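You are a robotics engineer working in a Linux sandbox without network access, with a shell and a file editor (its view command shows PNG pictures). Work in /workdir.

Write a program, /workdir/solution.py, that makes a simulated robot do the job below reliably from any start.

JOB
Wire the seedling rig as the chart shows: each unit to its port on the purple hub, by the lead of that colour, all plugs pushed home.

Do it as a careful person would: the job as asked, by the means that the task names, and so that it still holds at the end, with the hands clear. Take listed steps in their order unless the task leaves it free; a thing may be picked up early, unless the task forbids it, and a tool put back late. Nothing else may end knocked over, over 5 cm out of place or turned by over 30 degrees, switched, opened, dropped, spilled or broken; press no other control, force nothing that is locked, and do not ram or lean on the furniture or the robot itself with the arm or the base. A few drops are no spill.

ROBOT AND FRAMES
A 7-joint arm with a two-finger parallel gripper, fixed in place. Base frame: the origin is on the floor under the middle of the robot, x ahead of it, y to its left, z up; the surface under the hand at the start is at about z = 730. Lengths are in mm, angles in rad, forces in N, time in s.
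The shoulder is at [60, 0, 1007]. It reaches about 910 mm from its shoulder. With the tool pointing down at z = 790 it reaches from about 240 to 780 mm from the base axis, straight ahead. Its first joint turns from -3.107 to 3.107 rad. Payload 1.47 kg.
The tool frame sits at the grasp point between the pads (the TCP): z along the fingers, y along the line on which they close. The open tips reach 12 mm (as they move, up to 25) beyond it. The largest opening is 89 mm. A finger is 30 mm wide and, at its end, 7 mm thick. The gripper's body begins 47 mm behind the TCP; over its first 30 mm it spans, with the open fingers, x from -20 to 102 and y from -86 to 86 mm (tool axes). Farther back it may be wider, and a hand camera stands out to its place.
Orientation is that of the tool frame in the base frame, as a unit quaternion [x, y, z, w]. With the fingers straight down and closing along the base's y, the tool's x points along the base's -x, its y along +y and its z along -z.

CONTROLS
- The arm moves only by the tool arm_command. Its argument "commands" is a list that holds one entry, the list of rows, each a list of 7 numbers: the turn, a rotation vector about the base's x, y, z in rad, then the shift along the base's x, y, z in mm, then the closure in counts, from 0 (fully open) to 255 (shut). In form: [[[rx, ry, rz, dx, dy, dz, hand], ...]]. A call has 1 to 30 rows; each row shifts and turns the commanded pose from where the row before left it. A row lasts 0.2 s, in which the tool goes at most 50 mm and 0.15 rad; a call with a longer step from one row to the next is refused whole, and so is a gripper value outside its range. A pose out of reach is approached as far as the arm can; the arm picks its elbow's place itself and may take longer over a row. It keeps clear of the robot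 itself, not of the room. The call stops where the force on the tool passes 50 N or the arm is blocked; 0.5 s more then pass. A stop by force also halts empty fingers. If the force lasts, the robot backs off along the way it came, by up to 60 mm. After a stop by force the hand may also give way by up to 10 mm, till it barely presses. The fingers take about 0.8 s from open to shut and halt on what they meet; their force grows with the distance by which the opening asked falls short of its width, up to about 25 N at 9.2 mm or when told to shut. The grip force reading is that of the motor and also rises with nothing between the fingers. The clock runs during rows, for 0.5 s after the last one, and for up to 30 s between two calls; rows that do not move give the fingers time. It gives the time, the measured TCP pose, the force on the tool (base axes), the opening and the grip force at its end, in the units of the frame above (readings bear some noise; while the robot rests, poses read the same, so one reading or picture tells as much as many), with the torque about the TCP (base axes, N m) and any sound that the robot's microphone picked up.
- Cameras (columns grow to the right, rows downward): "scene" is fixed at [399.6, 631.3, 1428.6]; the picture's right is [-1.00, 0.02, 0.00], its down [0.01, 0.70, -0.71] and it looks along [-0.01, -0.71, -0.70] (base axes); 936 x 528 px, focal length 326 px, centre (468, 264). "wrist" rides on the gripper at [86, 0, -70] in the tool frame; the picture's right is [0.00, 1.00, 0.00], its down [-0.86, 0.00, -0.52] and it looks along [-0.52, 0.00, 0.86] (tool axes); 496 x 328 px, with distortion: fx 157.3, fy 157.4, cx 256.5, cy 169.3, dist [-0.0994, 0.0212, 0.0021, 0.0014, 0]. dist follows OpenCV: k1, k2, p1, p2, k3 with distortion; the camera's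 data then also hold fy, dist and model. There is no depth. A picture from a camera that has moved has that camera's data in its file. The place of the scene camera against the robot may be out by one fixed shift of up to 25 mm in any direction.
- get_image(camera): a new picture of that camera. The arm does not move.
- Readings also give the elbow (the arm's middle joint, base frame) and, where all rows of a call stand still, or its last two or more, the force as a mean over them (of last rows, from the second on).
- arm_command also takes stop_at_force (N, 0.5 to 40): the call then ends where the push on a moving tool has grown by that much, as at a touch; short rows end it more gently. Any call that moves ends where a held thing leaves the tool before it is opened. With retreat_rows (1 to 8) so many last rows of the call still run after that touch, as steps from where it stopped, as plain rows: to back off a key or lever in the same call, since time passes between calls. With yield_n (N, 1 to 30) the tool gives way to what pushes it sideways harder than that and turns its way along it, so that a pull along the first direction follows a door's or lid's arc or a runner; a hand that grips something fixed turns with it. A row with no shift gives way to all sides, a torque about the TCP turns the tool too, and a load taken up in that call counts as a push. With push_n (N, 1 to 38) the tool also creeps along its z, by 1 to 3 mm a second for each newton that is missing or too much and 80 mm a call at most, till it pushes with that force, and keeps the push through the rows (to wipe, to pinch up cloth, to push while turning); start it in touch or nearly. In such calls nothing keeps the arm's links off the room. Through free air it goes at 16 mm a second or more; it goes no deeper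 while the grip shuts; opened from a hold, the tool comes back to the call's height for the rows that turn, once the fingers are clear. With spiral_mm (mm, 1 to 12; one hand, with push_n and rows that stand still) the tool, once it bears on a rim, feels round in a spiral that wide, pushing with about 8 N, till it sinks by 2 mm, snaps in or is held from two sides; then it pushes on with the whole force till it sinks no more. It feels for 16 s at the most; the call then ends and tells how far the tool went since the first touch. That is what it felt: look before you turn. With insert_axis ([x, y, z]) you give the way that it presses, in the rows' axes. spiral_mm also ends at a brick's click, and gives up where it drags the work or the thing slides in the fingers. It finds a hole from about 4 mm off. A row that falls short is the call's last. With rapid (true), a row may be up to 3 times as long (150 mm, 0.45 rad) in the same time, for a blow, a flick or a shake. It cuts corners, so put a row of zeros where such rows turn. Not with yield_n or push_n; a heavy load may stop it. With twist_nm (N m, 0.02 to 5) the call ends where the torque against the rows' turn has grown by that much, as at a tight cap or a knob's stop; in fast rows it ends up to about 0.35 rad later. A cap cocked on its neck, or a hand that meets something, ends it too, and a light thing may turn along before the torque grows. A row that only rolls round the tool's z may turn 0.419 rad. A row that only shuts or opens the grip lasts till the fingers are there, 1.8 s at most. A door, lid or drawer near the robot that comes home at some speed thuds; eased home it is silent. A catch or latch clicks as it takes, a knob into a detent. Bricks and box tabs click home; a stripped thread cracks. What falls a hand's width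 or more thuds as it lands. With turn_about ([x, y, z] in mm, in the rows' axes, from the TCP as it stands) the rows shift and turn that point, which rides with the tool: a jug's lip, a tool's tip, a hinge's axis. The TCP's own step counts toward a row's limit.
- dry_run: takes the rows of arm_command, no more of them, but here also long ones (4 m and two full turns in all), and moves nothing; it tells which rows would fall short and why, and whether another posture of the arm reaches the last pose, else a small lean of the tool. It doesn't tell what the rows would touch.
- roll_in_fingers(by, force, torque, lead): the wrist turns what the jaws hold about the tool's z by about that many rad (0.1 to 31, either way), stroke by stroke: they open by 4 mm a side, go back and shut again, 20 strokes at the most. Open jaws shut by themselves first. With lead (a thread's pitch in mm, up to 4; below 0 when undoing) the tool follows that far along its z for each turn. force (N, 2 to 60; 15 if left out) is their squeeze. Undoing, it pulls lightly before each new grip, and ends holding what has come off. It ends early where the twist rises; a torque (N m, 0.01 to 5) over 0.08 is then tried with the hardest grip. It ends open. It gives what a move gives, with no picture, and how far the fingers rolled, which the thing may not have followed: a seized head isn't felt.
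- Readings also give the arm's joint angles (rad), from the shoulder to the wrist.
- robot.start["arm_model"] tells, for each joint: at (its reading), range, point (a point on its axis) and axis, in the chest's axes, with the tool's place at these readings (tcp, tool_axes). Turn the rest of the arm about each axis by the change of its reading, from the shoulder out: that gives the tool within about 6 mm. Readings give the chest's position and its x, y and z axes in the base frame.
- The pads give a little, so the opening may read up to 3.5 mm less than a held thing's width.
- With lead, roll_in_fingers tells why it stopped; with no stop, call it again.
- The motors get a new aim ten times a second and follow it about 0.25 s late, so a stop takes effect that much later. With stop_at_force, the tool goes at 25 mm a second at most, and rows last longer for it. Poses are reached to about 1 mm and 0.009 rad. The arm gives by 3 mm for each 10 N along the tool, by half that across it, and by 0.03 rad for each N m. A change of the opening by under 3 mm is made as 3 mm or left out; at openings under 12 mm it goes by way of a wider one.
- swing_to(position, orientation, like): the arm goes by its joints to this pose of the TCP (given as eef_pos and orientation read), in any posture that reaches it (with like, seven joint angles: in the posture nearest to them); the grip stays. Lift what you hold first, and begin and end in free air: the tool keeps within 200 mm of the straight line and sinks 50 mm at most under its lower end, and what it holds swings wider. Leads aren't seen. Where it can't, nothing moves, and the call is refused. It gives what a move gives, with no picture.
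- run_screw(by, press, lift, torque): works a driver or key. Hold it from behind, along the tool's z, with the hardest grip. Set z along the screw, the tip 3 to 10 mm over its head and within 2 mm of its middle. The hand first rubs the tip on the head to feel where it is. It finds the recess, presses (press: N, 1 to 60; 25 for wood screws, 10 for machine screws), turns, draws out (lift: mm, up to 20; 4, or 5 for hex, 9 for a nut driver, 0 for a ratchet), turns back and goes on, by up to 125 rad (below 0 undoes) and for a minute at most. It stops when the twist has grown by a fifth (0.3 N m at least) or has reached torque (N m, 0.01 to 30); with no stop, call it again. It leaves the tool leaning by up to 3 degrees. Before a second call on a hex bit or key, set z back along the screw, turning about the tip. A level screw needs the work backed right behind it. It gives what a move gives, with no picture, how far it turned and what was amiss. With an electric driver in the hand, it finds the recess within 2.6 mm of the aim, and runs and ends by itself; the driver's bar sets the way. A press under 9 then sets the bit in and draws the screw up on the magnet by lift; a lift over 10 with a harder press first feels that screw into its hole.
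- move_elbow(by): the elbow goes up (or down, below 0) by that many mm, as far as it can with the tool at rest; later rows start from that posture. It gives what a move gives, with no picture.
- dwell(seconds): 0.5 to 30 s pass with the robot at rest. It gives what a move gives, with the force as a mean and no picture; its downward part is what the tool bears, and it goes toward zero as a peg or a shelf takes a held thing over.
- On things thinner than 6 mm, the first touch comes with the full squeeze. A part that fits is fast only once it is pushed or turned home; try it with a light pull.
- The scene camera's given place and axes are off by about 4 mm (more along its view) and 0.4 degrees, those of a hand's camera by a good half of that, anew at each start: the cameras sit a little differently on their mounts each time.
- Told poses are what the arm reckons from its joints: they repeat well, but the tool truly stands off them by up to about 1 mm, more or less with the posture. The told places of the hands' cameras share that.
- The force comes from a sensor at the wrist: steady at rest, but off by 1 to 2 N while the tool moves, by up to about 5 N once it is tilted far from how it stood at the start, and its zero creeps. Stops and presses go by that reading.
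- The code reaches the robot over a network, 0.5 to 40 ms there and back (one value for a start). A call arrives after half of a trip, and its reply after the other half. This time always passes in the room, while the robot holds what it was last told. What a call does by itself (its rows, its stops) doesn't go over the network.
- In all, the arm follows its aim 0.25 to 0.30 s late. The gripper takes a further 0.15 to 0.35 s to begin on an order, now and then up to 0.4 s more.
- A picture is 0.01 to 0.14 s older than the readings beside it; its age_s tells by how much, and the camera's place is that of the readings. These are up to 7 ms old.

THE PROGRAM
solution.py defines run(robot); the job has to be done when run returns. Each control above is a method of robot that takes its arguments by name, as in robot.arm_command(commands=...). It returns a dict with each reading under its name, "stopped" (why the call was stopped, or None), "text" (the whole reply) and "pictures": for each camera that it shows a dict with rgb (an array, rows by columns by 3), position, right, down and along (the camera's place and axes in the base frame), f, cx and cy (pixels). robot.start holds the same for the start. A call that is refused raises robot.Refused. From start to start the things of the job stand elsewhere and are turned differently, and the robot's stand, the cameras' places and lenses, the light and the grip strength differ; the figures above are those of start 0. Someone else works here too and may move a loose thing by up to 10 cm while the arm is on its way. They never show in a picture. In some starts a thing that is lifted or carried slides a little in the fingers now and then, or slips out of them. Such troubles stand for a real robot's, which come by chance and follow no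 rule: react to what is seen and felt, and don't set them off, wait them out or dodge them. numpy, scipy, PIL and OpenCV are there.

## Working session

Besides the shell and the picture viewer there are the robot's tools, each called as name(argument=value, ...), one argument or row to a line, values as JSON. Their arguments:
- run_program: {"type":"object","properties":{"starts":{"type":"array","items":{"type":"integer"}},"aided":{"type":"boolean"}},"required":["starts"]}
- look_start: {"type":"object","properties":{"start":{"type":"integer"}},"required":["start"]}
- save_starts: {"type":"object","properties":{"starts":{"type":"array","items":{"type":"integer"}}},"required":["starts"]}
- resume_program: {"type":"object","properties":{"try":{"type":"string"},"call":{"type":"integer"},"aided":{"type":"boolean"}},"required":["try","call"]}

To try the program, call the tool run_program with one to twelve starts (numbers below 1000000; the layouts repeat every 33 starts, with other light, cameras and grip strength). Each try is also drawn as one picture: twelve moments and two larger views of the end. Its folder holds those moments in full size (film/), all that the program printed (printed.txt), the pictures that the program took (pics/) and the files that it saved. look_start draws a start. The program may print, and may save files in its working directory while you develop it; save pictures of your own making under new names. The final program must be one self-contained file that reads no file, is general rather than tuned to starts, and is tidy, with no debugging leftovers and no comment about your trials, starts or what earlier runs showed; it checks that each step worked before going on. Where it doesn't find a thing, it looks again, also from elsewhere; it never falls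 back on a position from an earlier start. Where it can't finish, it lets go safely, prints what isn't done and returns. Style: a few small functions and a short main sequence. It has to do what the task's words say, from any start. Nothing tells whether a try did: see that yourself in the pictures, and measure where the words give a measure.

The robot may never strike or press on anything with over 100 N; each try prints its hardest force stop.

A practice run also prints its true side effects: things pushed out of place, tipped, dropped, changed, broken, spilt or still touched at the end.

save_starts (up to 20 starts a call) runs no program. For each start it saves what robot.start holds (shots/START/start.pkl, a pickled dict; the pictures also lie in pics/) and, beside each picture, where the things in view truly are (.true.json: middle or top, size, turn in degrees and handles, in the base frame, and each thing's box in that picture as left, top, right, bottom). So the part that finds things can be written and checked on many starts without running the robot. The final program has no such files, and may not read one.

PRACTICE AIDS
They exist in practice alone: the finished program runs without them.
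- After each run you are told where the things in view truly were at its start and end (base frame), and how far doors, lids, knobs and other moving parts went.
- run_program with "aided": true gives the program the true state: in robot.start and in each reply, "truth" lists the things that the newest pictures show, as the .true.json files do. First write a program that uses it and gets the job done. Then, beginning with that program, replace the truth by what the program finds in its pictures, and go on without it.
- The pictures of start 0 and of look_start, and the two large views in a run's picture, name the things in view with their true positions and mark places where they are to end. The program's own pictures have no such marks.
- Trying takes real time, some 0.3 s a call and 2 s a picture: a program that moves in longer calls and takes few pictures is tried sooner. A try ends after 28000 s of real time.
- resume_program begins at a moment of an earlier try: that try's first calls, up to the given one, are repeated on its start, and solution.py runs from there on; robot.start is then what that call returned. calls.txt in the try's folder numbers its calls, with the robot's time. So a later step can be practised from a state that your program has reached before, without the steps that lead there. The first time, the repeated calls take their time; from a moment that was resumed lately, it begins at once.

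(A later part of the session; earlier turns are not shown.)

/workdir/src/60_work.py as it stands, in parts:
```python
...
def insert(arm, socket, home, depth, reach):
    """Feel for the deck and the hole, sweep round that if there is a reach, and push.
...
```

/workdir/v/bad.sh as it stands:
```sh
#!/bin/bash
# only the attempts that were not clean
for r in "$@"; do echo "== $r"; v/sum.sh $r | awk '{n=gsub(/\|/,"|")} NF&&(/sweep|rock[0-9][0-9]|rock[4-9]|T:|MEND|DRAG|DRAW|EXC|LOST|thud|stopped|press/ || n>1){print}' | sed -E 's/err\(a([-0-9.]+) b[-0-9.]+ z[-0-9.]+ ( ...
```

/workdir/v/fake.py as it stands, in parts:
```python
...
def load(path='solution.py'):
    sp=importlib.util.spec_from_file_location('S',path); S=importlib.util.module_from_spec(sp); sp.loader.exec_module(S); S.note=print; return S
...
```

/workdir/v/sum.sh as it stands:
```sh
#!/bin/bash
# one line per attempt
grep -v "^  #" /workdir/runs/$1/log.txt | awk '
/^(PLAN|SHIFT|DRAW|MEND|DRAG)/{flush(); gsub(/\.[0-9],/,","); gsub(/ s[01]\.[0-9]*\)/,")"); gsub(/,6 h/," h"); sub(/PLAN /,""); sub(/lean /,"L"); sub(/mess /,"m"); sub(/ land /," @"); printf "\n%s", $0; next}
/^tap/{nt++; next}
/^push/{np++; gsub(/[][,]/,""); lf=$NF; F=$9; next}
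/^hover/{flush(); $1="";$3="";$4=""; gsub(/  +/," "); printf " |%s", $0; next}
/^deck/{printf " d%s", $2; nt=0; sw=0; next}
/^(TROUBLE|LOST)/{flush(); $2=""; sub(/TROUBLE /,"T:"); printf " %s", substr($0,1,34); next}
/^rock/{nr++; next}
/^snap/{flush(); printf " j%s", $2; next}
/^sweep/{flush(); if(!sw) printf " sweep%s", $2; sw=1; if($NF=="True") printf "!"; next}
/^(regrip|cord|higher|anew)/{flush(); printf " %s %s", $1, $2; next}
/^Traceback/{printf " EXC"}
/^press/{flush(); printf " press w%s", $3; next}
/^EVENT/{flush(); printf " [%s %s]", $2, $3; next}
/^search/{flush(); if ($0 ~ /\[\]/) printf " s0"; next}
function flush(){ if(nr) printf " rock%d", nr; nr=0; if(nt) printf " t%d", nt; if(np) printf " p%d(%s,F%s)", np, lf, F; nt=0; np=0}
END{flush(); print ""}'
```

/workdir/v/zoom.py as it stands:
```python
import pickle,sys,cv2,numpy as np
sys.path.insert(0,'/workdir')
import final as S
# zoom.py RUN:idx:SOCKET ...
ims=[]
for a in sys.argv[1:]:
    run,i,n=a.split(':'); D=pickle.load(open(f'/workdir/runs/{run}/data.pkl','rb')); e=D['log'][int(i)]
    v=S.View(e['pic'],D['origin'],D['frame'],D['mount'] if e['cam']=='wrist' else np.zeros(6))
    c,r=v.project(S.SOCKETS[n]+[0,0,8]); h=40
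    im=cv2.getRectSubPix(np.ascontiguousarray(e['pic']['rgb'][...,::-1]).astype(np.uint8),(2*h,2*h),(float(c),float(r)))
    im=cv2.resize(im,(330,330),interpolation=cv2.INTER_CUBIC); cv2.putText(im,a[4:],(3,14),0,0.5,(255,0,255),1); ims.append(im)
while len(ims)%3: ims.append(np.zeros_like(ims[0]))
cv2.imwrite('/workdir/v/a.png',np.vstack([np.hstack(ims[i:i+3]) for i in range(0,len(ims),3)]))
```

run_program(
  starts=[1,16,24,2,4,6,18,19,20,22,23,25],
  aided=true,
)

```text
start 1: the program ran to its end; ended at 1155 s after 880 calls; force stops 1, the hardest at 50 N; side effects: none; picture: runs/024_start1/film.png
truly, at the start (base frame, mm): red lead middle [202.0, 557.0, 732.0]; red plug middle [186.0, 477.0, 736.0], turned 123.0 degrees; red plug middle [207.0, 446.0, 736.0], turned 123.0 degrees; yellow lead middle [535.0, 264.0, 738.0]; yellow plug middle [411.0, 278.0, 736.0], turned 102.0 degrees; yellow plug middle [419.0, 240.0, 736.0], turned 101.0 degrees; blue lead middle [689.0, 175.0, 732.0]; blue plug middle [634.0, 64.0, 736.0], turned 163.0 degrees; blue plug middle [671.0, 53.0, 736.0], turned 163.0 degrees; green lead middle [218.0, 610.0, 739.0]; green plug middle [123.0, 534.0, 736.0], turned 137.0 degrees; green plug middle [151.0, 509.0, 736.0], turned 137.0 degrees; black lead middle [112.0, 702.0, 732.0]; black plug middle [-9.0, 692.0, 736.0], turned 104.0 degrees; black plug middle [0.0, 656.0, 736.0], turned 104.0 degrees; white lead middle [589.0, 284.0, 732.0]
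truly, at the end (base frame, mm): red lead middle [369.0, 555.0, 794.0]; red plug middle [386.0, 467.0, 781.0], turned 87.0 degrees; red plug middle [339.0, 643.0, 781.0], turned 107.0 degrees; yellow lead middle [392.0, 534.0, 800.0]; yellow plug middle [324.0, 529.0, 782.0], turned 98.0 degrees; yellow plug middle [390.0, 592.0, 781.0], turned 175.0 degrees; blue lead middle [404.0, 502.0, 809.0]; blue plug middle [417.0, 435.0, 782.0], turned 159.0 degrees; blue plug middle [441.0, 541.0, 782.0], turned 106.0 degrees; green lead middle [416.0, 494.0, 797.0]; green plug middle [491.0, 490.0, 781.0], turned 1.0 degrees; green plug middle [355.0, 498.0, 782.0], turned 121.0 degrees; black lead middle [527.0, 375.0, 802.0]; black plug middle [541.0, 439.0, 784.0], turned -68.0 degrees; black plug middle [480.0, 373.0, 784.0], turned 105.0 degrees; white lead middle [477.0, 398.0, 795.0]
All twelve plugs are home.

start 16: the program ran to its end; ended at 956 s after 719 calls; force stops 0; side effects: none; picture: runs/024_start16/film.png
truly, at the start (base frame, mm): red lead middle [263.0, 664.0, 732.0]; red plug middle [179.0, 573.0, 736.0], turned 146.0 degrees; red plug middle [210.0, 552.0, 736.0], turned 146.0 degrees; yellow lead middle [596.0, 157.0, 733.0]; yellow plug middle [479.0, 119.0, 736.0], turned 117.0 degrees; yellow plug middle [496.0, 85.0, 736.0], turned 117.0 degrees; blue lead middle [734.0, -5.0, 732.0]; blue plug middle [610.0, -10.0, 736.0], turned 101.0 degrees; blue plug middle [618.0, -47.0, 736.0], turned 101.0 degrees; green lead middle [147.0, 628.0, 732.0]; green plug middle [59.0, 540.0, 736.0], turned 144.0 degrees; green plug middle [90.0, 518.0, 736.0], turned 144.0 degrees; black lead middle [70.0, 686.0, 732.0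]; black plug middle [-35.0, 625.0, 736.0], turned 129.0 degrees; black plug middle [-11.0, 596.0, 736.0], turned 129.0 degrees; white lead middle [697.0, 210.0, 732.0]
truly, at the end (base frame, mm): red lead middle [360.0, 482.0, 814.0]; red plug middle [303.0, 537.0, 781.0], turned -5.0 degrees; red plug middle [351.0, 361.0, 781.0], turned 175.0 degrees; yellow lead middle [342.0, 459.0, 787.0]; yellow plug middle [354.0, 486.0, 781.0], turned -75.0 degrees; yellow plug middle [288.0, 423.0, 781.0], turned 176.0 degrees; blue lead middle [366.0, 422.0, 792.0]; blue plug middle [405.0, 435.0, 781.0], turned -20.0 degrees; blue plug middle [382.0, 330.0, 782.0], turned 163.0 degrees; green lead middle [429.0, 400.0, 799.0]; green plug middle [456.0, 384.0, 782.0], turned 123.0 degrees; green plug middle [320.0, 392.0, 781.0], turned 94.0 degrees; black lead middle [478.0, 307.0, 787.0]; black plug middle [507.0, 333.0, 783.0], turned -39.0 degrees; black plug middle [444.0, 267.0, 783.0], turned 88.0 degrees; white lead middle [495.0, 311.0, 802.0]
All twelve plugs are home.

start 24: the program ran to its end; ended at 1042 s after 783 calls; force stops 0; side effects: none; picture: runs/024_start24/film.png
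truly, at the start (base frame, mm): red lead middle [326.0, 449.0, 741.0]; red plug middle [213.0, 442.0, 736.0], turned 103.0 degrees; red plug middle [222.0, 405.0, 736.0], turned 103.0 degrees; yellow lead middle [649.0, 126.0, 732.0]; yellow plug middle [533.0, 80.0, 736.0], turned 133.0 degrees; yellow plug middle [559.0, 52.0, 736.0], turned 133.0 degrees; blue lead middle [735.0, 32.0, 734.0]; blue plug middle [693.0, -84.0, 736.0], turned 172.0 degrees; blue plug middle [728.0, -90.0, 736.0], turned 167.0 degrees; green lead middle [269.0, 551.0, 732.0]; green plug middle [156.0, 501.0, 736.0], turned 123.0 degrees; green plug middle [177.0, 469.0, 736.0], turned 123.0 degrees; black lead middle [306.0, 696.0, 732.0]; black plug middle [188.0, 667.0, 736.0], turned 113.0 degrees; black plug middle [203.0, 632.0, 736.0], turned 113.0 degrees; white lead middle [726.0, 12.0, 734.0]
truly, at the end (base frame, mm): red lead middle [479.0, 458.0, 798.0]; red plug middle [457.0, 325.0, 781.0], turned 107.0 degrees; red plug middle [409.0, 501.0, 781.0], turned 2.0 degrees; yellow lead middle [458.0, 460.0, 807.0]; yellow plug middle [460.0, 450.0, 781.0], turned 80.0 degrees; yellow plug middle [395.0, 387.0, 781.0], turned 167.0 degrees; blue lead middle [524.0, 342.0, 794.0]; blue plug middle [511.0, 399.0, 782.0], turned -56.0 degrees; blue plug middle [488.0, 294.0, 781.0], turned 100.0 degrees; green lead middle [533.0, 379.0, 803.0]; green plug middle [562.0, 349.0, 781.0], turned 137.0 degrees; green plug middle [426.0, 356.0, 781.0], turned 105.0 degrees; black lead middle [565.0, 258.0, 804.0]; black plug middle [551.0, 232.0, 783.0], turned 109.0 degrees; black plug middle [613.0, 298.0, 783.0], turned -5.0 degrees; white lead middle [552.0, 266.0, 793.0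]
All twelve plugs are home.

start 2: the program ran to its end; ended at 922 s after 672 calls; force stops 0; side effects: none; picture: runs/024_start2/film.png
truly, at the start (base frame, mm): red lead middle [130.0, 551.0, 732.0]; red plug middle [49.0, 458.0, 736.0], turned 148.0 degrees; red plug middle [81.0, 438.0, 736.0], turned 148.0 degrees; yellow lead middle [456.0, 173.0, 734.0]; yellow plug middle [345.0, 193.0, 736.0], turned 137.0 degrees; yellow plug middle [373.0, 167.0, 736.0], turned 137.0 degrees; blue lead middle [770.0, 132.0, 732.0]; blue plug middle [648.0, 115.0, 736.0], turned 107.0 degrees; blue plug middle [659.0, 78.0, 736.0], turned 107.0 degrees; green lead middle [62.0, 607.0, 732.0]; green plug middle [-42.0, 541.0, 736.0], turned 131.0 degrees; green plug middle [-17.0, 512.0, 736.0], turned 131.0 degrees; black lead middle [85.0, 726.0, 732.0]; black plug middle [-35.0, 711.0, 736.0], turned 106.0 degrees; black plug middle [-25.0, 675.0, 736.0], turned 106.0 degrees; white lead middle [530.0, 132.0, 732.0]
truly, at the end (base frame, mm): red lead middle [304.0, 486.0, 796.0]; red plug middle [316.0, 396.0, 781.0], turned 102.0 degrees; red plug middle [268.0, 572.0, 781.0], turned -125.0 degrees; yellow lead middle [270.0, 490.0, 790.0]; yellow plug middle [319.0, 521.0, 781.0], turned 161.0 degrees; yellow plug middle [253.0, 458.0, 782.0], turned -159.0 degrees; blue lead middle [397.0, 468.0, 811.0]; blue plug middle [347.0, 365.0, 781.0], turned 168.0 degrees; blue plug middle [370.0, 470.0, 782.0], turned 152.0 degrees; green lead middle [382.0, 464.0, 791.0]; green plug middle [285.0, 427.0, 781.0], turned 104.0 degrees; green plug middle [421.0, 419.0, 781.0], turned -23.0 degrees; black lead middle [439.0, 335.0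, 800.0]; black plug middle [471.0, 368.0, 783.0], turned -86.0 degrees; black plug middle [408.0, 302.0, 784.0], turned 107.0 degrees; white lead middle [409.0, 374.0, 800.0]
All twelve plugs are home.

start 4: the program ran to its end; ended at 1043 s after 804 calls; force stops 0; side effects: none; picture: runs/024_start4/film.png
truly, at the start (base frame, mm): red lead middle [202.0, 539.0, 732.0]; red plug middle [96.0, 481.0, 736.0], turned 120.0 degrees; red plug middle [114.0, 449.0, 736.0], turned 120.0 degrees; yellow lead middle [583.0, 65.0, 732.0]; yellow plug middle [460.0, 61.0, 736.0], turned 101.0 degrees; yellow plug middle [467.0, 24.0, 736.0], turned 101.0 degrees; blue lead middle [740.0, -9.0, 732.0]; blue plug middle [619.0, -37.0, 736.0], turned 112.0 degrees; blue plug middle [633.0, -72.0, 736.0], turned 112.0 degrees; green lead middle [198.0, 654.0, 732.0]; green plug middle [103.0, 576.0, 736.0], turned 139.0 degrees; green plug middle [132.0, 551.0, 736.0], turned 139.0 degrees; black lead middle [148.0, 719.0, 732.0]; black plug middle [51.0, 647.0, 736.0], turned 136.0 degrees; black plug middle [78.0, 620.0, 736.0], turned 136.0 degrees; white lead middle [717.0, 218.0, 732.0]
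truly, at the end (base frame, mm): red lead middle [375.0, 462.0, 815.0]; red plug middle [303.0, 537.0, 781.0], turned -22.0 degrees; red plug middle [351.0, 360.0, 782.0], turned 101.0 degrees; yellow lead middle [328.0, 433.0, 792.0]; yellow plug middle [289.0, 423.0, 781.0], turned 106.0 degrees; yellow plug middle [354.0, 486.0, 782.0], turned -153.0 degrees; blue lead middle [386.0, 424.0, 794.0]; blue plug middle [382.0, 330.0, 782.0], turned 172.0 degrees; blue plug middle [405.0, 435.0, 783.0], turned -53.0 degrees; green lead middle [359.0, 344.0, 801.0]; green plug middle [456.0, 384.0, 781.0], turned 138.0 degrees; green plug middle [320.0, 392.0, 781.0], turned 118.0 degrees; black lead middle [486.0, 275.0, 796.0]; black plug middle [444.0, 267.0, 783.0], turned 104.0 degrees; black plug middle [507.0, 333.0, 783.0], turned 111.0 degrees; white lead middle [466.0, 311.0, 808.0]
All twelve plugs are home.

start 6: the program ran to its end; ended at 1084 s after 825 calls; force stops 0; side effects: none; picture: runs/024_start6/film.png
truly, at the start (base frame, mm): red lead middle [200.0, 575.0, 732.0]; red plug middle [177.0, 475.0, 736.0], turned 145.0 degrees; red plug middle [208.0, 453.0, 736.0], turned 145.0 degrees; yellow lead middle [532.0, 246.0, 735.0]; yellow plug middle [410.0, 245.0, 736.0], turned 112.0 degrees; yellow plug middle [424.0, 210.0, 736.0], turned 112.0 degrees; blue lead middle [796.0, 148.0, 732.0]; blue plug middle [681.0, 103.0, 736.0], turned 120.0 degrees; blue plug middle [700.0, 70.0, 736.0], turned 120.0 degrees; green lead middle [277.0, 727.0, 732.0]; green plug middle [156.0, 712.0, 736.0], turned 102.0 degrees; green plug middle [164.0, 675.0, 736.0], turned 102.0 degrees; black lead middle [138.0, 741.0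, 732.0]; black plug middle [35.0, 682.0, 736.0], turned 123.0 degrees; black plug middle [56.0, 650.0, 736.0], turned 123.0 degrees; white lead middle [610.0, 227.0, 732.0]
truly, at the end (base frame, mm): red lead middle [382.0, 590.0, 819.0]; red plug middle [386.0, 466.0, 781.0], turned 118.0 degrees; red plug middle [339.0, 643.0, 781.0], turned 161.0 degrees; yellow lead middle [323.0, 578.0, 786.0]; yellow plug middle [324.0, 529.0, 781.0], turned 103.0 degrees; yellow plug middle [390.0, 592.0, 781.0], turned 85.0 degrees; blue lead middle [402.0, 477.0, 809.0]; blue plug middle [417.0, 436.0, 781.0], turned 77.0 degrees; blue plug middle [441.0, 541.0, 781.0], turned -98.0 degrees; green lead middle [463.0, 520.0, 808.0]; green plug middle [491.0, 490.0, 781.0], turned 120.0 degrees; green plug middle [355.0, 498.0, 782.0], turned 100.0 degrees; black lead middle [527.0, 381.0, 791.0]; black plug middle [479.0, 373.0, 783.0], turned 176.0 degrees; black plug middle [542.0, 439.0, 783.0], turned 123.0 degrees; white lead middle [523.0, 409.0, 793.0]
All twelve plugs are home.

start 18: the program ran to its end; ended at 1532 s after 1213 calls; force stops 0; side effects: none; picture: runs/024_start18/film.png
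truly, at the start (base frame, mm): red lead middle [409.0, 177.0, 732.0]; red plug middle [302.0, 135.0, 736.0], turned 104.0 degrees; red plug middle [311.0, 98.0, 736.0], turned 104.0 degrees; yellow lead middle [387.0, -279.0, 733.0]; yellow plug middle [320.0, -206.0, 736.0], turned 116.0 degrees; yellow plug middle [337.0, -240.0, 736.0], turned 116.0 degrees; blue lead middle [582.0, -448.0, 732.0]; blue plug middle [459.0, -464.0, 736.0], turned 106.0 degrees; blue plug middle [470.0, -500.0, 736.0], turned 106.0 degrees; green lead middle [522.0, 307.0, 735.0]; green plug middle [395.0, 308.0, 736.0], turned 96.0 degrees; green plug middle [409.0, 265.0, 736.0], turned 98.0 degrees; black lead middle [460.0, 329.0, 733.0]; black plug middle [361.0, 399.0, 736.0], turned 68.0 degrees; black plug middle [346.0, 365.0, 736.0], turned 63.0 degrees; white lead middle [436.0, -434.0, 733.0]
truly, at the end (base frame, mm): red lead middle [552.0, 1.0, 796.0]; red plug middle [453.0, -43.0, 782.0], turned 32.0 degrees; red plug middle [544.0, 115.0, 781.0], turned -78.0 degrees; yellow lead middle [487.0, 7.0, 796.0]; yellow plug middle [544.0, 43.0, 781.0], turned 68.0 degrees; yellow plug middle [453.0, 45.0, 781.0], turned 131.0 degrees; blue lead middle [470.0, -15.0, 809.0]; blue plug middle [453.0, -87.0, 782.0], turned 122.0 degrees; blue plug middle [544.0, -29.0, 781.0], turned 98.0 degrees; green lead middle [507.0, -79.0, 787.0]; green plug middle [544.0, -101.0, 781.0], turned 93.0 degrees; green plug middle [453.0, 1.0, 781.0], turned 50.0 degrees; black lead middle [505.0, -230.0, 794.0]; black plug middle [544.0, -173.0, 783.0], turned -128.0 degrees; black plug middle [453.0, -175.0, 784.0], turned -112.0 degrees; white lead middle [529.0, -174.0,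 797.0]
All twelve plugs are home.

start 19: the program ran to its end; ended at 1033 s after 800 calls; force stops 0; side effects: none; picture: runs/024_start19/film.png
truly, at the start (base frame, mm): red lead middle [153.0, 594.0, 733.0]; red plug middle [110.0, 480.0, 736.0], turned 173.0 degrees; red plug middle [147.0, 468.0, 736.0], turned 167.0 degrees; yellow lead middle [518.0, 174.0, 732.0]; yellow plug middle [397.0, 155.0, 736.0], turned 138.0 degrees; yellow plug middle [425.0, 129.0, 736.0], turned 138.0 degrees; blue lead middle [636.0, 97.0, 732.0]; blue plug middle [552.0, 7.0, 736.0], turned 146.0 degrees; blue plug middle [583.0, -14.0, 736.0], turned 146.0 degrees; green lead middle [180.0, 649.0, 734.0]; green plug middle [68.0, 593.0, 736.0], turned 126.0 degrees; green plug middle [101.0, 553.0, 736.0], turned 132.0 degrees; black lead middle [108.0, 704.0, 732.0]; black plug middle [-3.0, 655.0, 736.0], turned 123.0 degrees; black plug middle [17.0, 623.0, 736.0], turned 123.0 degrees; white lead middle [611.0, 200.0, 733.0]
truly, at the end (base frame, mm): red lead middle [373.0, 500.0, 794.0]; red plug middle [386.0, 396.0, 781.0], turned 109.0 degrees; red plug middle [339.0, 572.0, 781.0], turned -23.0 degrees; yellow lead middle [312.0, 494.0, 799.0]; yellow plug middle [324.0, 458.0, 781.0], turned 175.0 degrees; yellow plug middle [390.0, 521.0, 781.0], turned -24.0 degrees; blue lead middle [401.0, 444.0, 803.0]; blue plug middle [440.0, 470.0, 782.0], turned -16.0 degrees; blue plug middle [417.0, 365.0, 781.0], turned 163.0 degrees; green lead middle [450.0, 477.0, 787.0]; green plug middle [491.0, 419.0, 781.0], turned -4.0 degrees; green plug middle [355.0, 427.0, 781.0], turned -81.0 degrees; black lead middle [501.0,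 338.0, 793.0]; black plug middle [543.0, 369.0, 785.0], turned -86.0 degrees; black plug middle [479.0, 302.0, 784.0], turned 107.0 degrees; white lead middle [526.0, 385.0, 806.0]
All twelve plugs are home.

start 20: the program ran to its end; ended at 1043 s after 763 calls; force stops 0; side effects: none; picture: runs/024_start20/film.png
truly, at the start (base frame, mm): red lead middle [280.0, 575.0, 732.0]; red plug middle [187.0, 507.0, 736.0], turned 132.0 degrees; red plug middle [212.0, 479.0, 736.0], turned 132.0 degrees; yellow lead middle [552.0, 113.0, 732.0]; yellow plug middle [434.0, 70.0, 736.0], turned 133.0 degrees; yellow plug middle [460.0, 42.0, 736.0], turned 133.0 degrees; blue lead middle [819.0, 119.0, 732.0]; blue plug middle [711.0, 60.0, 736.0], turned 128.0 degrees; blue plug middle [734.0, 30.0, 736.0], turned 128.0 degrees; green lead middle [179.0, 565.0, 732.0]; green plug middle [82.0, 510.0, 736.0], turned 106.0 degrees; green plug middle [93.0, 474.0, 736.0], turned 106.0 degrees; black lead middle [151.0, 681.0, 732.0]; black plug middle [50.0, 615.0, 736.0], turned 132.0 degrees; black plug middle [75.0, 587.0, 736.0], turned 132.0 degrees; white lead middle [774.0, 167.0, 732.0]
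truly, at the end (base frame, mm): red lead middle [420.0, 414.0, 807.0]; red plug middle [338.0, 501.0, 781.0], turned -33.0 degrees; red plug middle [386.0, 325.0, 782.0], turned 107.0 degrees; yellow lead middle [338.0, 420.0, 800.0]; yellow plug middle [389.0, 450.0, 781.0], turned 157.0 degrees; yellow plug middle [324.0, 387.0, 781.0], turned 173.0 degrees; blue lead middle [405.0, 372.0, 797.0]; blue plug middle [417.0, 294.0, 781.0], turned 178.0 degrees; blue plug middle [441.0, 399.0, 781.0], turned 111.0 degrees; green lead middle [453.0, 380.0, 810.0]; green plug middle [355.0, 356.0, 781.0], turned 110.0 degrees; green plug middle [491.0, 348.0, 781.0], turned -54.0 degrees; black lead middle [562.0, 238.0, 796.0]; black plug middle [542.0, 297.0, 783.0], turned -52.0 degrees; black plug middle [479.0, 232.0, 783.0], turned 106.0 degrees; white lead middle [498.0, 277.0, 788.0]
All twelve plugs are home.

start 22: the program ran to its end; ended at 937 s after 746 calls; force stops 0; side effects: none; picture: runs/024_start22/film.png
truly, at the start (base frame, mm): red lead middle [411.0, 629.0, 732.0]; red plug middle [310.0, 562.0, 736.0], turned 127.0 degrees; red plug middle [333.0, 532.0, 736.0], turned 127.0 degrees; yellow lead middle [714.0, 171.0, 734.0]; yellow plug middle [620.0, 89.0, 736.0], turned 138.0 degrees; yellow plug middle [648.0, 69.0, 736.0], turned 145.0 degrees; blue lead middle [758.0, 40.0, 732.0]; blue plug middle [694.0, -65.0, 736.0], turned 157.0 degrees; blue plug middle [729.0, -80.0, 736.0], turned 157.0 degrees; green lead middle [262.0, 575.0, 732.0]; green plug middle [214.0, 462.0, 736.0], turned 166.0 degrees; green plug middle [251.0, 452.0, 736.0], turned 166.0 degrees; black lead middle [164.0, 634.0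, 732.0]; black plug middle [113.0, 524.0, 736.0], turned 164.0 degrees; black plug middle [149.0, 514.0, 736.0], turned 164.0 degrees; white lead middle [697.0, 98.0, 732.0]
truly, at the end (base frame, mm): red lead middle [454.0, 411.0, 795.0]; red plug middle [445.0, 537.0, 781.0], turned -80.0 degrees; red plug middle [492.0, 360.0, 781.0], turned 154.0 degrees; yellow lead middle [465.0, 437.0, 788.0]; yellow plug middle [430.0, 423.0, 782.0], turned 84.0 degrees; yellow plug middle [496.0, 486.0, 782.0], turned -25.0 degrees; blue lead middle [497.0, 407.0, 810.0]; blue plug middle [523.0, 329.0, 782.0], turned 169.0 degrees; blue plug middle [547.0, 435.0, 781.0], turned 149.0 degrees; green lead middle [534.0, 453.0, 801.0]; green plug middle [597.0, 384.0, 781.0], turned 134.0 degrees; green plug middle [461.0, 392.0, 781.0], turned 170.0 degrees; black lead middle [600.0, 302.0, 798.0]; black plug middle [585.0, 267.0, 784.0], turned 106.0 degrees; black plug middle [648.0, 333.0, 783.0], turned -19.0 degrees; white lead middle [630.0, 313.0, 803.0]
All twelve plugs are home.

start 23: the program ran to its end; ended at 1877 s after 1258 calls; force stops 0; side effects: none; picture: runs/024_start23/film.png
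truly, at the start (base frame, mm): red lead middle [516.0, 211.0, 732.0]; red plug middle [394.0, 232.0, 736.0], turned 89.0 degrees; red plug middle [394.0, 194.0, 736.0], turned 89.0 degrees; yellow lead middle [390.0, -291.0, 732.0]; yellow plug middle [302.0, -226.0, 736.0], turned 115.0 degrees; yellow plug middle [319.0, -260.0, 736.0], turned 115.0 degrees; blue lead middle [578.0, -482.0, 732.0]; blue plug middle [454.0, -483.0, 736.0], turned 99.0 degrees; blue plug middle [461.0, -521.0, 736.0], turned 99.0 degrees; green lead middle [392.0, 248.0, 732.0]; green plug middle [314.0, 225.0, 736.0], turned 58.0 degrees; green plug middle [294.0, 193.0, 736.0], turned 58.0 degrees; black lead middle [451.0, 454.0, 732.0]; black plug middle [335.0, 419.0, 736.0], turned 116.0 degrees; black plug middle [351.0, 385.0, 736.0], turned 116.0 degrees; white lead middle [432.0, -431.0, 732.0]
truly, at the end (base frame, mm): red lead middle [454.0, 41.0, 796.0]; red plug middle [544.0, 115.0, 781.0], turned -58.0 degrees; red plug middle [453.0, -43.0, 781.0], turned 40.0 degrees; yellow lead middle [481.0, 48.0, 801.0]; yellow plug middle [453.0, 45.0, 781.0], turned 111.0 degrees; yellow plug middle [544.0, 43.0, 782.0], turned 108.0 degrees; blue lead middle [478.0, -81.0, 792.0]; blue plug middle [453.0, -87.0, 781.0], turned 76.0 degrees; blue plug middle [544.0, -29.0, 781.0], turned 143.0 degrees; green lead middle [469.0, -23.0, 795.0]; green plug middle [544.0, -101.0, 782.0], turned 155.0 degrees; green plug middle [453.0, 1.0, 781.0], turned 140.0 degrees; black lead middle [516.0, -227.0, 795.0]; black plug middle [544.0, -172.0, 783.0], turned -149.0 degrees; black plug middle [453.0, -175.0, 784.0], turned 70.0 degrees; white lead middle [516.0, -187.0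, 789.0]
All twelve plugs are home.

start 25: the program ran to its end; ended at 1037 s after 764 calls; force stops 0; side effects: none; picture: runs/024_start25/film.png
truly, at the start (base frame, mm): red lead middle [417.0, 169.0, 733.0]; red plug middle [305.0, 115.0, 736.0], turned 125.0 degrees; red plug middle [327.0, 84.0, 736.0], turned 125.0 degrees; yellow lead middle [488.0, -374.0, 732.0]; yellow plug middle [366.0, -365.0, 736.0], turned 95.0 degrees; yellow plug middle [369.0, -403.0, 736.0], turned 95.0 degrees; blue lead middle [521.0, -576.0, 732.0]; blue plug middle [398.0, -559.0, 736.0], turned 91.0 degrees; blue plug middle [399.0, -597.0, 736.0], turned 91.0 degrees; green lead middle [486.0, 221.0, 733.0]; green plug middle [367.0, 252.0, 736.0], turned 84.0 degrees; green plug middle [363.0, 216.0, 736.0], turned 86.0 degrees; black lead middle [472.0, 390.0, 732.0]; black plug middle [352.0, 372.0, 736.0], turned 108.0 degrees; black plug middle [364.0, 335.0, 736.0], turned 108.0 degrees; white lead middle [568.0, -415.0, 732.0]
truly, at the end (base frame, mm): red lead middle [519.0, -32.0, 792.0]; red plug middle [453.0, -93.0, 782.0], turned 30.0 degrees; red plug middle [544.0, 65.0, 781.0], turned -98.0 degrees; yellow lead middle [521.0, 53.0, 798.0]; yellow plug middle [544.0, -7.0, 781.0], turned 98.0 degrees; yellow plug middle [453.0, -5.0, 782.0], turned 120.0 degrees; blue lead middle [505.0, -89.0, 789.0]; blue plug middle [453.0, -137.0, 781.0], turned 115.0 degrees; blue plug middle [544.0, -79.0, 781.0], turned -34.0 degrees; green lead middle [546.0, -112.0, 801.0]; green plug middle [544.0, -151.0, 781.0], turned 62.0 degrees; green plug middle [453.0, -49.0, 781.0], turned 64.0 degrees; black lead middle [489.0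, -233.0, 798.0]; black plug middle [544.0, -223.0, 783.0], turned -130.0 degrees; black plug middle [452.0, -225.0, 784.0], turned 73.0 degrees; white lead middle [474.0, -220.0, 791.0]
All twelve plugs are home.
```

```bash
cd /workdir; cp -r src src_v6; W=330 v/bad.sh $(cd runs; ls -d 024_start*) | cut -c1-330; v/sum.sh 024_start4 | grep AIR; v/sum.sh 024_start19 | grep PUMP; python3 - <<'EOF'
import sys; sys.argv=['','024']; sys.path.insert(0,'/workdir/v')
from t19 import *
x=np.array([r['at'][0] for r in rows]); print(len(x),x.mean(),x.std(),np.sort(x).round())
EOF
```

```text
== 024_start1
red SOIL (-129,-260 h-2.92) L52 m0.14 @0 T: something lies under the finger
red SOIL (-120,-260 h-3.09) L52 m0.26 @0 T: something lies under the finger
SHIFT red SOIL (-120,-260 h-3.07) L17 m0.27 T: something lies under the finger LOST 
DRAW OUT red C 282.0 True higher 0.0 [pop] | 18 tilt1 d1.3 t1 p18(6.1,F14.5) [snap] p1(2.2,F9.7) j3.9
yellow LIGHT (-123,-187 h-2.05) L52 @0 | 28 tilt3 d-1.4 rock1 t2 p23(3.4,F17.2) [snap] p1(2.8,F18.6) j0.6 rg12.0 [pop] | 29 tilt1 d0.0 t1 sweep12 t1 p24(4.3,F20.3) rg12.0 p16(5.5,F20.9) anew  | 30 tilt3 d-4.3 t2 sweep12 t1 p22(4.9,F14.5) [snap] p1(2.2,F13.2) j2.7
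green TANK (-112,266 h2.07) L52 @0 | 37 tilt1 d0.9 t1 p19(5.7,F15.4) [snap] p1(1.8,F11.5) j3.9 s0+ LOST 
DRAG white 48 (14,-254 h-0.26) cord 2.1
== 024_start16
green TANK (-104,-268 h-2.01) L52 m0.11 @0 | 31 tilt4 d-0.7 rock1 t1 p23(4.2,F18.1) [snap] p1(2.9,F18.1) j1.4 rg12.2 [pop] | 32 tilt1 d-0.2 t1 sweep12 t1 p16(6.2,F15.2) [snap] p1(3.1,F11.0) j3.1
black P2 (-90,445 h3.05) L38 @150.0 | 50 tilt4 d-1.9 t1 p15(6.7,F20.0) rg12.2 p9(5.8,F14.2) [snap] p1(2.5,F11.2) j3.3 s0 LOST 
DRAW OUT black P2 150.0 True higher -0.3 [pop] | 53 tilt0 d1.3 t1 p14(6.4,F14.4) [snap] p1(2.3,F8.5) j4.1
== 024_start18
green B (-40,330 h-3.01) L45 @-194.0 | 28 tilt1 d0.0 t1 p20(4.0,F20.8) rg11.9 p11(5.8,F20.6) | 29 tilt1 d-0.1 t1 sweep12! t1 p21(3.3,F21.9) rg11.9 p11(6.0,F20.8) anew  | 30 tilt1 d-0.2 t1 sweep12! t1 p20(4.4,F21.6) rg11.9 p13(5.8,F21.2) | 31 tilt2 d-0.1 t1 sweep25! t1 p20(4.0,F23.5) rg11.9 p11(5.9,F22.7) anew  | 32 tilt2 d-1.2 t
white P1 (-118,-301 h2.70) L58 @194.0 T: the arm can't bring the plug th
white P1 (-123,-74 h2.25) L38 @194.0 | 45  d2.6 rock6 t2 p20(8.3,F21.8) rg11.9 p9(5.6,F20.8) | 46  d2.4 t1 sweep12 rock1 t1 p17(6.5,F21.7) rg11.9 p7(5.9,F14.5) [snap] p1(2.0,F9.5) j3.9
black PUMP (-129,118 h1.85) L58 @0 | 65 tilt0 d-0.4 t1 p19(4.6,F21.3) rg11.9 p14(5.5,F20.1) | 66 tilt2 d-0.4 t2 sweep12!! t1 p19(3.8,F21.6) rg11.6 p15(4.0,F20.6) anew  | 67 tilt2 d-4.0 t1 sweep12!! t1 p13(6.1,F14.8) [snap] p1(1.9,F9.5) j4.1
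== 024_start19
red SOIL (-76,-321 h-2.12) L58 m0.41 @0 T: something lies under the finger
SHIFT red SOIL (-77,-320 h-2.09) L17 m0.29 T: something lies under the finger LOST 
DRAW OUT red C -238.0 True higher -0.7 [pop] | 16 tilt1 d-0.6 t1 p17(6.2,F14.8) [snap] p1(2.1,F10.0) j4.1
green B (-121,372 h2.38) L58 m0.01 @-194.0 | 34 tilt1 d0.9 t1 p18(4.3,F15.2) [snap] p1(3.2,F16.9) j1.1 rg12.0 [pop] | 35 tilt2 d-0.1 t1 sweep12 t1 p15(6.1,F15.3) [snap] p1(2.2,F9.4) j3.9
green TANK (-123,-268 h-2.12) L52 m0.05 @0 | 38 tilt13 d0.5 rock5 t14 p22(6.2,F14.4) [snap] p1(2.1,F9.3) j4.1
== 024_start2
green B (-148,376 h3.07) L58 @-194.0 | 24 tilt1 d0.0 t1 p19(4.3,F17.7) [snap] p1(3.2,F17.9) j1.1 rg12.1 [pop] | 25 tilt1 d-1.8 t1 sweep12 t1 p15(5.8,F15.9) [snap] p1(2.0,F9.4) j3.8
== 024_start20
white P1 (-129,-211 h2.77) L58 @194.0 T: the plug doesn't lie where it d
blue AIR (-107,308 h2.05) L52 m0.02 @0 | 57 tilt1 d-0.3 t1 p17(3.6,F15.2) [snap] p1(3.3,F16.7) j0.2 rg11.9 [pop] | 58 tilt1 d-1.6 t1 sweep12 t1 p16(6.8,F13.7) [snap] p1(2.8,F9.5) j3.9
== 024_start22
green B (-103,258 h-2.61) L45 @-194.0 | 28 tilt1 d0.6 t1 p18(3.7,F15.5) [snap] p1(3.3,F17.1) j0.3 rg12.0 [pop] | 29 tilt1 d-1.4 t1 sweep12 t1 p15(6.4,F14.3) [snap] p1(2.6,F8.3) j3.9
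== 024_start23
red SOIL (-110,-346 h-1.96) L58 m0.19 @0 | 13 tilt6 d6.4 T: the plug sits wrong in the fing
green TANK (-101,-224 h-2.64) L52 @0 | 36 tilt9 d0.4 rock4 t14 p44(-0.2,F12.6) rg0.0 T: the plug did not stay in the so s0+ LOST 
DRAW OUT green B -194.0 True higher 0.7 [pop] | 41 tilt15 d-8.6 T: the plug sits wrong in the fing
SHIFT green B (-111,86 h-0.89) L17 m0.14 LOST 
DRAG green 45 (-108,16 h-1.05) cord 2.8
green TANK (-152,269 h1.48) L58 @0 | 57 tilt15 d1.6 t28 T: the pin did not find the hole
white FAN (-101,266 h1.67) L58 m0.33 @0 T: something lies under the finger
blue D (7,-434 h-2.83) L30 m0.3 @-282.0 T: the arm can't bring the plug th
blue D (-114,-22 h2.94) L38 @-282.0 | 74 tilt18 d1.2 t28 p4(14.9,F7.7) T: the pin did not find the hole
blue D (-148,2 h-2.10) L52 m0.01 @-282.0 | 77 tilt3 d-2.0 rock8 t1 p23(5.9,F15.1) [snap] p1(2.4,F8.7) j3.6
== 024_start24
yellow LIGHT (-112,-158 h-2.01) L45 @0 | 20 tilt1 d-0.1 t1 p22(3.2,F21.3) rg12.0 p13(6.5,F21.2) | 21 tilt1 d-0.6 t1 sweep12 t1 p16(5.9,F16.0) [snap] p1(1.9,F11.2) j4.0
green TANK (-113,-259 h-2.07) L52 @0 | 28 tilt1 d0.3 t1 p22(3.4,F17.4) [snap] p1(2.7,F18.1) j0.7 rg12.0 [pop] | 29 tilt2 d-1.3 t1 sweep12 t1 p17(6.4,F14.8) [snap] p1(2.1,F9.7) j4.3
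white FAN (-145,227 h2.16) L52 m0.19 @0 T: something lies under the finger
== 024_start25
red SOIL (-133,248 h1.28) L58 m0.14 @0 T: something lies under the finger
red SOIL (-108,296 h1.83) L52 m0.2 @0 T: something lies under the finger LOST 
DRAW OUT red C -238.0 True higher 1.2 [pop] | 18 tilt1 d1.6 t1 p16(6.4,F13.9) [snap] p1(2.9,F8.0) j3.5
green TANK (-109,-259 h-2.10) L52 @0 | 37 tilt1 d0.7 t1 p18(4.1,F16.8) [snap] p1(3.4,F17.2) j0.7 rg12.0 [pop] | 38 tilt1 d-0.5 t1 sweep12 t1 p16(6.2,F13.8) [snap] p1(2.1,F10.9) j4.1
== 024_start4
green B (-17,312 h-3.09) L30 @-194.0 | 25 tilt1 d-0.8 t1 p20(6.1,F20.2) rg12.0 p13(3.6,F20.5) | 26 tilt1 d-0.5 t1 sweep12 t1 p19(4.3,F20.6) rg12.0 p13(5.5,F20.7) anew  | 27 tilt1 d0.5 t1 sweep12 t1 p14(6.2,F14.2) [snap] p1(2.3,F8.0) j3.9 LOST 
DRAW OUT green B -194.0 True higher -0.2 [pop] | 29 tilt2 d-4.7 rock1 t6 p18(7.1,F14.9) [snap] p1(3.1,F9.1) j4.0
== 024_start6
red SOIL (-32,349 h1.02) L58 m0.06 @0 T: something lies under the finger
blue D (-128,-210 h2.53) L58 @238.0 | 46 tilt1 d1.3 t1 p23(4.3,F21.2) rg12.1 p14(6.1,F20.2) T: the hand is not where it was se
blue AIR (-90,298 h1.98) L52 m0.01 @0 | 46 err(a-1.6 b0.9 z0.1 tilt1 dir-2.5) d0.5 t1 p17(6.0,F16.9) [#682 snap] p1(3.7,F13.2) j2.3
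SHIFT black PUMP (-99,93 h2.00) L17 m0.0
black PUMP (-125,144 h2.09) L52 m0.0 @0 | 61 err(a-0.8 b-0.4 z0.3 tilt0 dir3.0) d0.7 t1 p15(6.7,F14.9) [#790 snap] p1(3.9,F13.4) j2.8
73 -108.46164383561644 21.10058513852674 [-170. -150. -145. -144. -142. -142. -135. -133. -133. -129. -129. -129. -128. -126. -124. -123. -123. -122. -120. -120. -116. -116. -114. -114.
 -114. -113. -112. -112. -112. -111. -110. -110. -110. -110. -109. -109. -108. -108. -107. -107. -107. -106. -106. -105. -105. -105. -104. -104.
 -102. -102. -101. -101.  -99.  -99.  -99.  -98.  -97.  -96.  -95.  -92.  -91.  -91.  -90.  -84.  -83.  -82.  -80.  -79.  -76.  -75.  -71.  -69.
  -32.]
```

```bash
cd /workdir && cat v/t17.py | head -40; python3 v/t17.py 024 | tail -30 | cut -c1-220; python3 - <<'EOF'
import pickle
D=pickle.load(open('/workdir/runs/024_start19/data.pkl','rb'))
for t in D['log'][-1]['truth']: print(str(t)[:170])
EOF
```

```text
# every snap: travel and forces, with the true seat height in the next picture that shows it
import sys,re,ast,glob,pickle,numpy as np
sys.path.insert(0,'/workdir')
import final as S
out=[]
for run in sorted(glob.glob(f'/workdir/runs/{sys.argv[1]}_start*')):
    D=pickle.load(open(run+'/data.pkl','rb')); L=open(run+'/log.txt').read().split('\n'); P=[]; how=''; n=0
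    for i,l in enumerate(L):
        w=l.split()
        if l.startswith('  #'): n=int(w[0][1:])
        if l.startswith('PLAN'): colour,name,lean=w[1],w[2],w[w.index('lean')+1]
        if l.startswith('DRAW'): colour,name,lean=w[2],w[3],'re'
        if l.startswith('press'): name=w[1]
        if l.startswith(('tap','regrip','press')): P=[]; how=w[0]
        if l.startswith('push'):
            m=re.match(r'push (\[.*?\]) (\[.*?\]) left (\S+)',l); P.append((float(m[3]),ast.literal_eval(m[2])[2]))
        if l.startswith('EVENT') and 'snap' in l:
            nx=next((x for x in L[i+1:i+3] if x.startswith('push')),None)
            if nx:
                m=re.match(r'push (\[.*?\]) (\[.*?\]) left (\S+)',nx); Q=P+[(float(m[3]),ast.literal_eval(m[2])[2])]
            else: Q=P
            pop=next((int(re.search(r'#(\d+)',x)[1]) for x in L[i:] if x.startswith('EVENT') and 'pop' in x),1e9); z=None
            for e in D['log']:
                if n<e['n']<pop or (n<e['n'] and pop-n>60 and z is None and e['n']<n+400 and 0):
                    for t in e['truth'] or []:
                        if t['name'].endswith('plug'):
                            c=(np.array(t['centre'])-D['origin'])@D['frame']-S.SOCKETS[name]
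                            if np.linalg.norm(c[:2])<5 and z is None: z=round(c[2]-(11 if S.PIN[colour]==14 else 13))
            out.append((z,how,run.split('start')[1],name,colour,lean,[(round(a-Q[-1][0],1),f) for a,f in Q[-4:]],round(Q[0][0]-Q[-1][0],1) if Q else None))
import collections
plain=[o for o in out if o[1]=='tap' and o[0] is not None and o[0]<=1 and o[6][-2][0]>=2.5 and o[6][-1][1]<13]
print('plain',len(plain),collections.Counter(o[0] for o in plain))
for o in sorted((o for o in out if o not in plain and not (o[0] is None and o[1]=='tap' and o[6][-2][0]>=2.5 and o[6][-1][1]<13)),key=lambda o:(o[1],str(o[0]))): print(*o)
None regrip 18 B green 45 [(0.9, 15.8), (0.8, 17.6), (0.5, 19.4), (0.0, 22.3)] 1.5
None regrip 18 P1 white 38 [(4.7, 11.1), (4.5, 12.9), (3.9, 14.5), (0.0, 9.5)] 4.8
None regrip 22 P1 white 58 [(4.5, 12.6), (4.4, 13.1), (4.1, 14.6), (0.0, 10.6)] 5.3
None regrip 24 P1 white 30 [(2.2, 5.3), (1.7, 7.4), (1.1, 7.4), (0.0, 7.6)] 2.2
None regrip 25 P1 white 38 [(1.9, 2.9), (1.9, 7.7), (0.8, 8.2), (0.0, 8.0)] 1.8
None regrip 4 P1 white 30 [(4.4, 11.1), (4.3, 11.8), (3.9, 13.6), (0.0, 7.6)] 4.4
0 tap 1 LIGHT yellow 52 [(4.8, 14.6), (2.7, 13.7), (2.7, 14.5), (0.0, 13.2)] 12.6
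0 tap 2 SOIL red 58 [(5.5, 15.4), (5.2, 16.7), (4.1, 17.2), (0.0, 14.1)] 12.3
0 tap 23 B green 58 [(4.5, 16.9), (4.1, 19.4), (4.3, 19.0), (0.0, 13.0)] 12.4
0 tap 24 P2 black 58 [(4.3, 14.6), (4.1, 16.3), (3.9, 15.9), (0.0, 15.1)] 9.1
1 tap 1 C red 38 [(4.0, 15.4), (3.5, 16.7), (2.8, 17.1), (0.0, 13.1)] 11.7
1 tap 1 D blue 52 [(3.3, 12.6), (2.9, 14.0), (2.6, 15.6), (0.0, 13.6)] 11.9
1 tap 1 AIR blue 52 [(3.8, 14.3), (3.4, 15.2), (2.5, 12.5), (0.0, 13.6)] 11.4
1 tap 19 C red 45 [(3.7, 12.9), (3.1, 14.2), (3.0, 14.9), (0.0, 13.2)] 9.7
1 tap 2 A yellow 52 [(3.4, 12.2), (3.1, 13.8), (2.6, 15.2), (0.0, 13.0)] 9.7
1 tap 22 A yellow 30 [(3.3, 12.9), (3.0, 13.9), (2.8, 14.5), (0.0, 14.4)] 9.4
1 tap 22 P2 black 38 [(3.6, 14.5), (3.6, 15.8), (3.8, 16.8), (0.0, 14.0)] 8.3
1 tap 24 AIR blue 52 [(3.4, 13.5), (3.1, 14.6), (3.0, 15.9), (0.0, 13.3)] 10.0
1 tap 6 B green 30 [(3.2, 13.6), (3.2, 13.1), (3.0, 14.3), (0.0, 13.1)] 9.7
2 tap 19 PUMP black 52 [(3.2, 11.7), (3.0, 13.7), (2.8, 14.9), (0.0, 13.4)] 7.2
2 tap 4 AIR blue 52 [(3.0, 14.1), (3.0, 14.2), (2.3, 16.9), (0.0, 13.2)] 11.1
None tap 1 LIGHT yellow 52 [(1.7, 16.1), (1.6, 16.8), (0.6, 17.2), (0.0, 18.6)] 10.2
None tap 16 TANK green 52 [(1.7, 14.5), (1.7, 15.3), (1.3, 18.1), (0.0, 18.1)] 12.1
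None tap 19 B green 58 [(1.2, 12.8), (1.1, 16.1), (1.1, 15.2), (0.0, 16.9)] 9.9
None tap 19 P1 white 58 [(3.3, 11.8), (2.8, 13.7), (2.4, 15.6), (0.0, 13.2)] 6.9
None tap 2 B green 58 [(1.2, 13.2), (1.2, 16.6), (1.1, 17.7), (0.0, 17.9)] 11.4
None tap 20 AIR blue 52 [(2.8, 14.4), (2.7, 16.0), (0.3, 15.2), (0.0, 16.7)] 9.4
None tap 22 B green 45 [(2.9, 15.1), (0.4, 12.8), (0.4, 15.5), (0.0, 17.1)] 11.1
None tap 24 TANK green 52 [(1.0, 14.1), (1.0, 15.6), (0.7, 17.4), (0.0, 18.1)] 12.0
None tap 25 TANK green 52 [(1.0, 13.2), (1.1, 13.8), (0.7, 16.8), (0.0, 17.2)] 10.3
{'name': 'red lead', 'centre': [373.0, 500.0, 794.0], 'corners': [[380.0, 391.0, 779.0], [399.0, 388.0, 792.0], [395.0, 597.0, 816.0], [342.0, 577.0, 832.0]], 'top_z': 83
{'name': 'red plug', 'centre': [386.0, 396.0, 781.0], 'size': [12.0, 12.0, 50.0], 'yaw': 109.0, 'tilt': 0, 'foot_top_z': [756.0, 806.0]}
{'name': 'red plug', 'centre': [339.0, 572.0, 781.0], 'size': [12.0, 12.0, 50.0], 'yaw': -23.0, 'tilt': 0, 'foot_top_z': [756.0, 806.0]}
{'name': 'yellow lead', 'centre': [312.0, 494.0, 799.0], 'corners': [[305.0, 457.0, 772.0], [390.0, 521.0, 804.0], [375.0, 532.0, 830.0], [245.0, 507.0, 787.0]], 'top_z':
{'name': 'yellow plug', 'centre': [324.0, 458.0, 781.0], 'size': [12.0, 12.0, 50.0], 'yaw': 175.0, 'tilt': 0, 'foot_top_z': [756.0, 806.0]}
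{'name': 'yellow plug', 'centre': [390.0, 521.0, 781.0], 'size': [12.0, 12.0, 50.0], 'yaw': -24.0, 'tilt': 0, 'foot_top_z': [756.0, 806.0]}
{'name': 'blue lead', 'centre': [401.0, 444.0, 803.0], 'corners': [[339.0, 435.0, 804.0], [417.0, 365.0, 804.0], [448.0, 490.0, 814.0], [349.0, 457.0, 793.0]], 'top_z': 8
{'name': 'blue plug', 'centre': [440.0, 470.0, 782.0], 'size': [12.0, 12.0, 50.0], 'yaw': -16.0, 'tilt': 1, 'foot_top_z': [757.0, 807.0]}
{'name': 'blue plug', 'centre': [417.0, 365.0, 781.0], 'size': [12.0, 12.0, 50.0], 'yaw': 163.0, 'tilt': 0, 'foot_top_z': [756.0, 806.0]}
{'name': 'green lead', 'centre': [450.0, 477.0, 787.0], 'corners': [[355.0, 427.0, 804.0], [491.0, 419.0, 821.0], [486.0, 533.0, 748.0], [441.0, 531.0, 748.0]], 'top_z': 
{'name': 'green plug', 'centre': [491.0, 419.0, 781.0], 'size': [12.0, 12.0, 50.0], 'yaw': -4.0, 'tilt': 1, 'foot_top_z': [756.0, 806.0]}
{'name': 'green plug', 'centre': [355.0, 427.0, 781.0], 'size': [12.0, 12.0, 50.0], 'yaw': -81.0, 'tilt': 0, 'foot_top_z': [756.0, 806.0]}
{'name': 'black lead', 'centre': [501.0, 338.0, 793.0], 'corners': [[453.0, 307.0, 772.0], [482.0, 292.0, 778.0], [554.0, 385.0, 817.0], [552.0, 386.0, 808.0]], 'top_z': 
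{'name': 'black plug', 'centre': [543.0, 369.0, 785.0], 'size': [12.0, 12.0, 46.0], 'yaw': -86.0, 'tilt': 2, 'foot_top_z': [762.0, 808.0]}
{'name': 'black plug', 'centre': [479.0, 302.0, 784.0], 'size': [12.0, 12.0, 46.0], 'yaw': 107.0, 'tilt': 3, 'foot_top_z': [760.0, 807.0]}
{'name': 'white lead', 'centre': [526.0, 385.0, 806.0], 'corners': [[448.0, 334.0, 805.0], [592.0, 317.0, 808.0], [524.0, 450.0, 789.0], [504.0, 452.0, 788.0]], 'top_z': 
```

```bash
cd /workdir && grep -n -B7 -A7 "EVENT #790" runs/024_start19/log.txt | sed -E 's/ q \[[^]]*\]//' | cut -c1-140; python3 v/zoom.py 024_start19:61:PUMP 024_start19:62:PUMP 024_start19:63:PUMP 024_start4:46:AIR 024_start4:47:AIR 024_start4:55:AIR
```

```text
1262-  #787 arm_c 1  t 1021.1 real 1779 [519.8, 362.5, 804.1] F [-0.7, -0.3, 10.9] w 11.6  
1263-push [71.37, -96.0, 74.15, 2.6, -0.69] [0.1, 0.1, 11.7] left 7.1
1264-  #788 arm_c 1  t 1021.8 real 1781 [519.9, 362.6, 803.9] F [-1.5, -0.8, 12.9] w 11.6  
1265-push [71.51, -96.0, 73.95, 2.6, -0.69] [-0.8, 0.3, 13.7] left 6.9
1266-  #789 arm_c 1  t 1022.5 real 1784 [520.3, 362.6, 803.6] F [-1.6, -1.0, 14.1] w 11.6  
1267-push [71.79, -96.28, 73.65, 2.6, -0.69] [-1.0, 0.2, 14.9] left 6.7
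1268-  #790 arm_c 1  t 1023.3 real 1786 [520.3, 362.6, 800.9] F [0.0, -0.2, 12.6] w 11.6 snap 
1269:EVENT #790 snap 
1270-push [71.79, -96.28, 70.95, 2.6, -0.68] [0.7, -0.3, 13.4] left 3.9
1271-snap 2.8 13.4
1272-  #791 arm_c 1  t 1024.0 real 1788 [520.3, 362.6, 801.0] F [2.9, 2.1, 5.3] w 11.6  
1273-  #792 arm_c 1  t 1024.7 real 1791 [520.4, 362.5, 801.1] F [2.7, 3.0, 2.6] w 11.6  
1274-  #793 arm_c 1  t 1025.5 real 1793 [520.5, 362.5, 801.2] F [2.6, 2.4, 1.6] w 11.6  
1275-  #794 arm_c 1  t 1026.2 real 1795 [520.6, 362.6, 801.3] F [0.8, 1.3, 1.8] w 11.6  
1276-  #795 arm_c 1  t 1027.3 real 1799 [520.2, 362.1, 801.2] F [-0.12, 1.02, 2.29] w 23.7  
```

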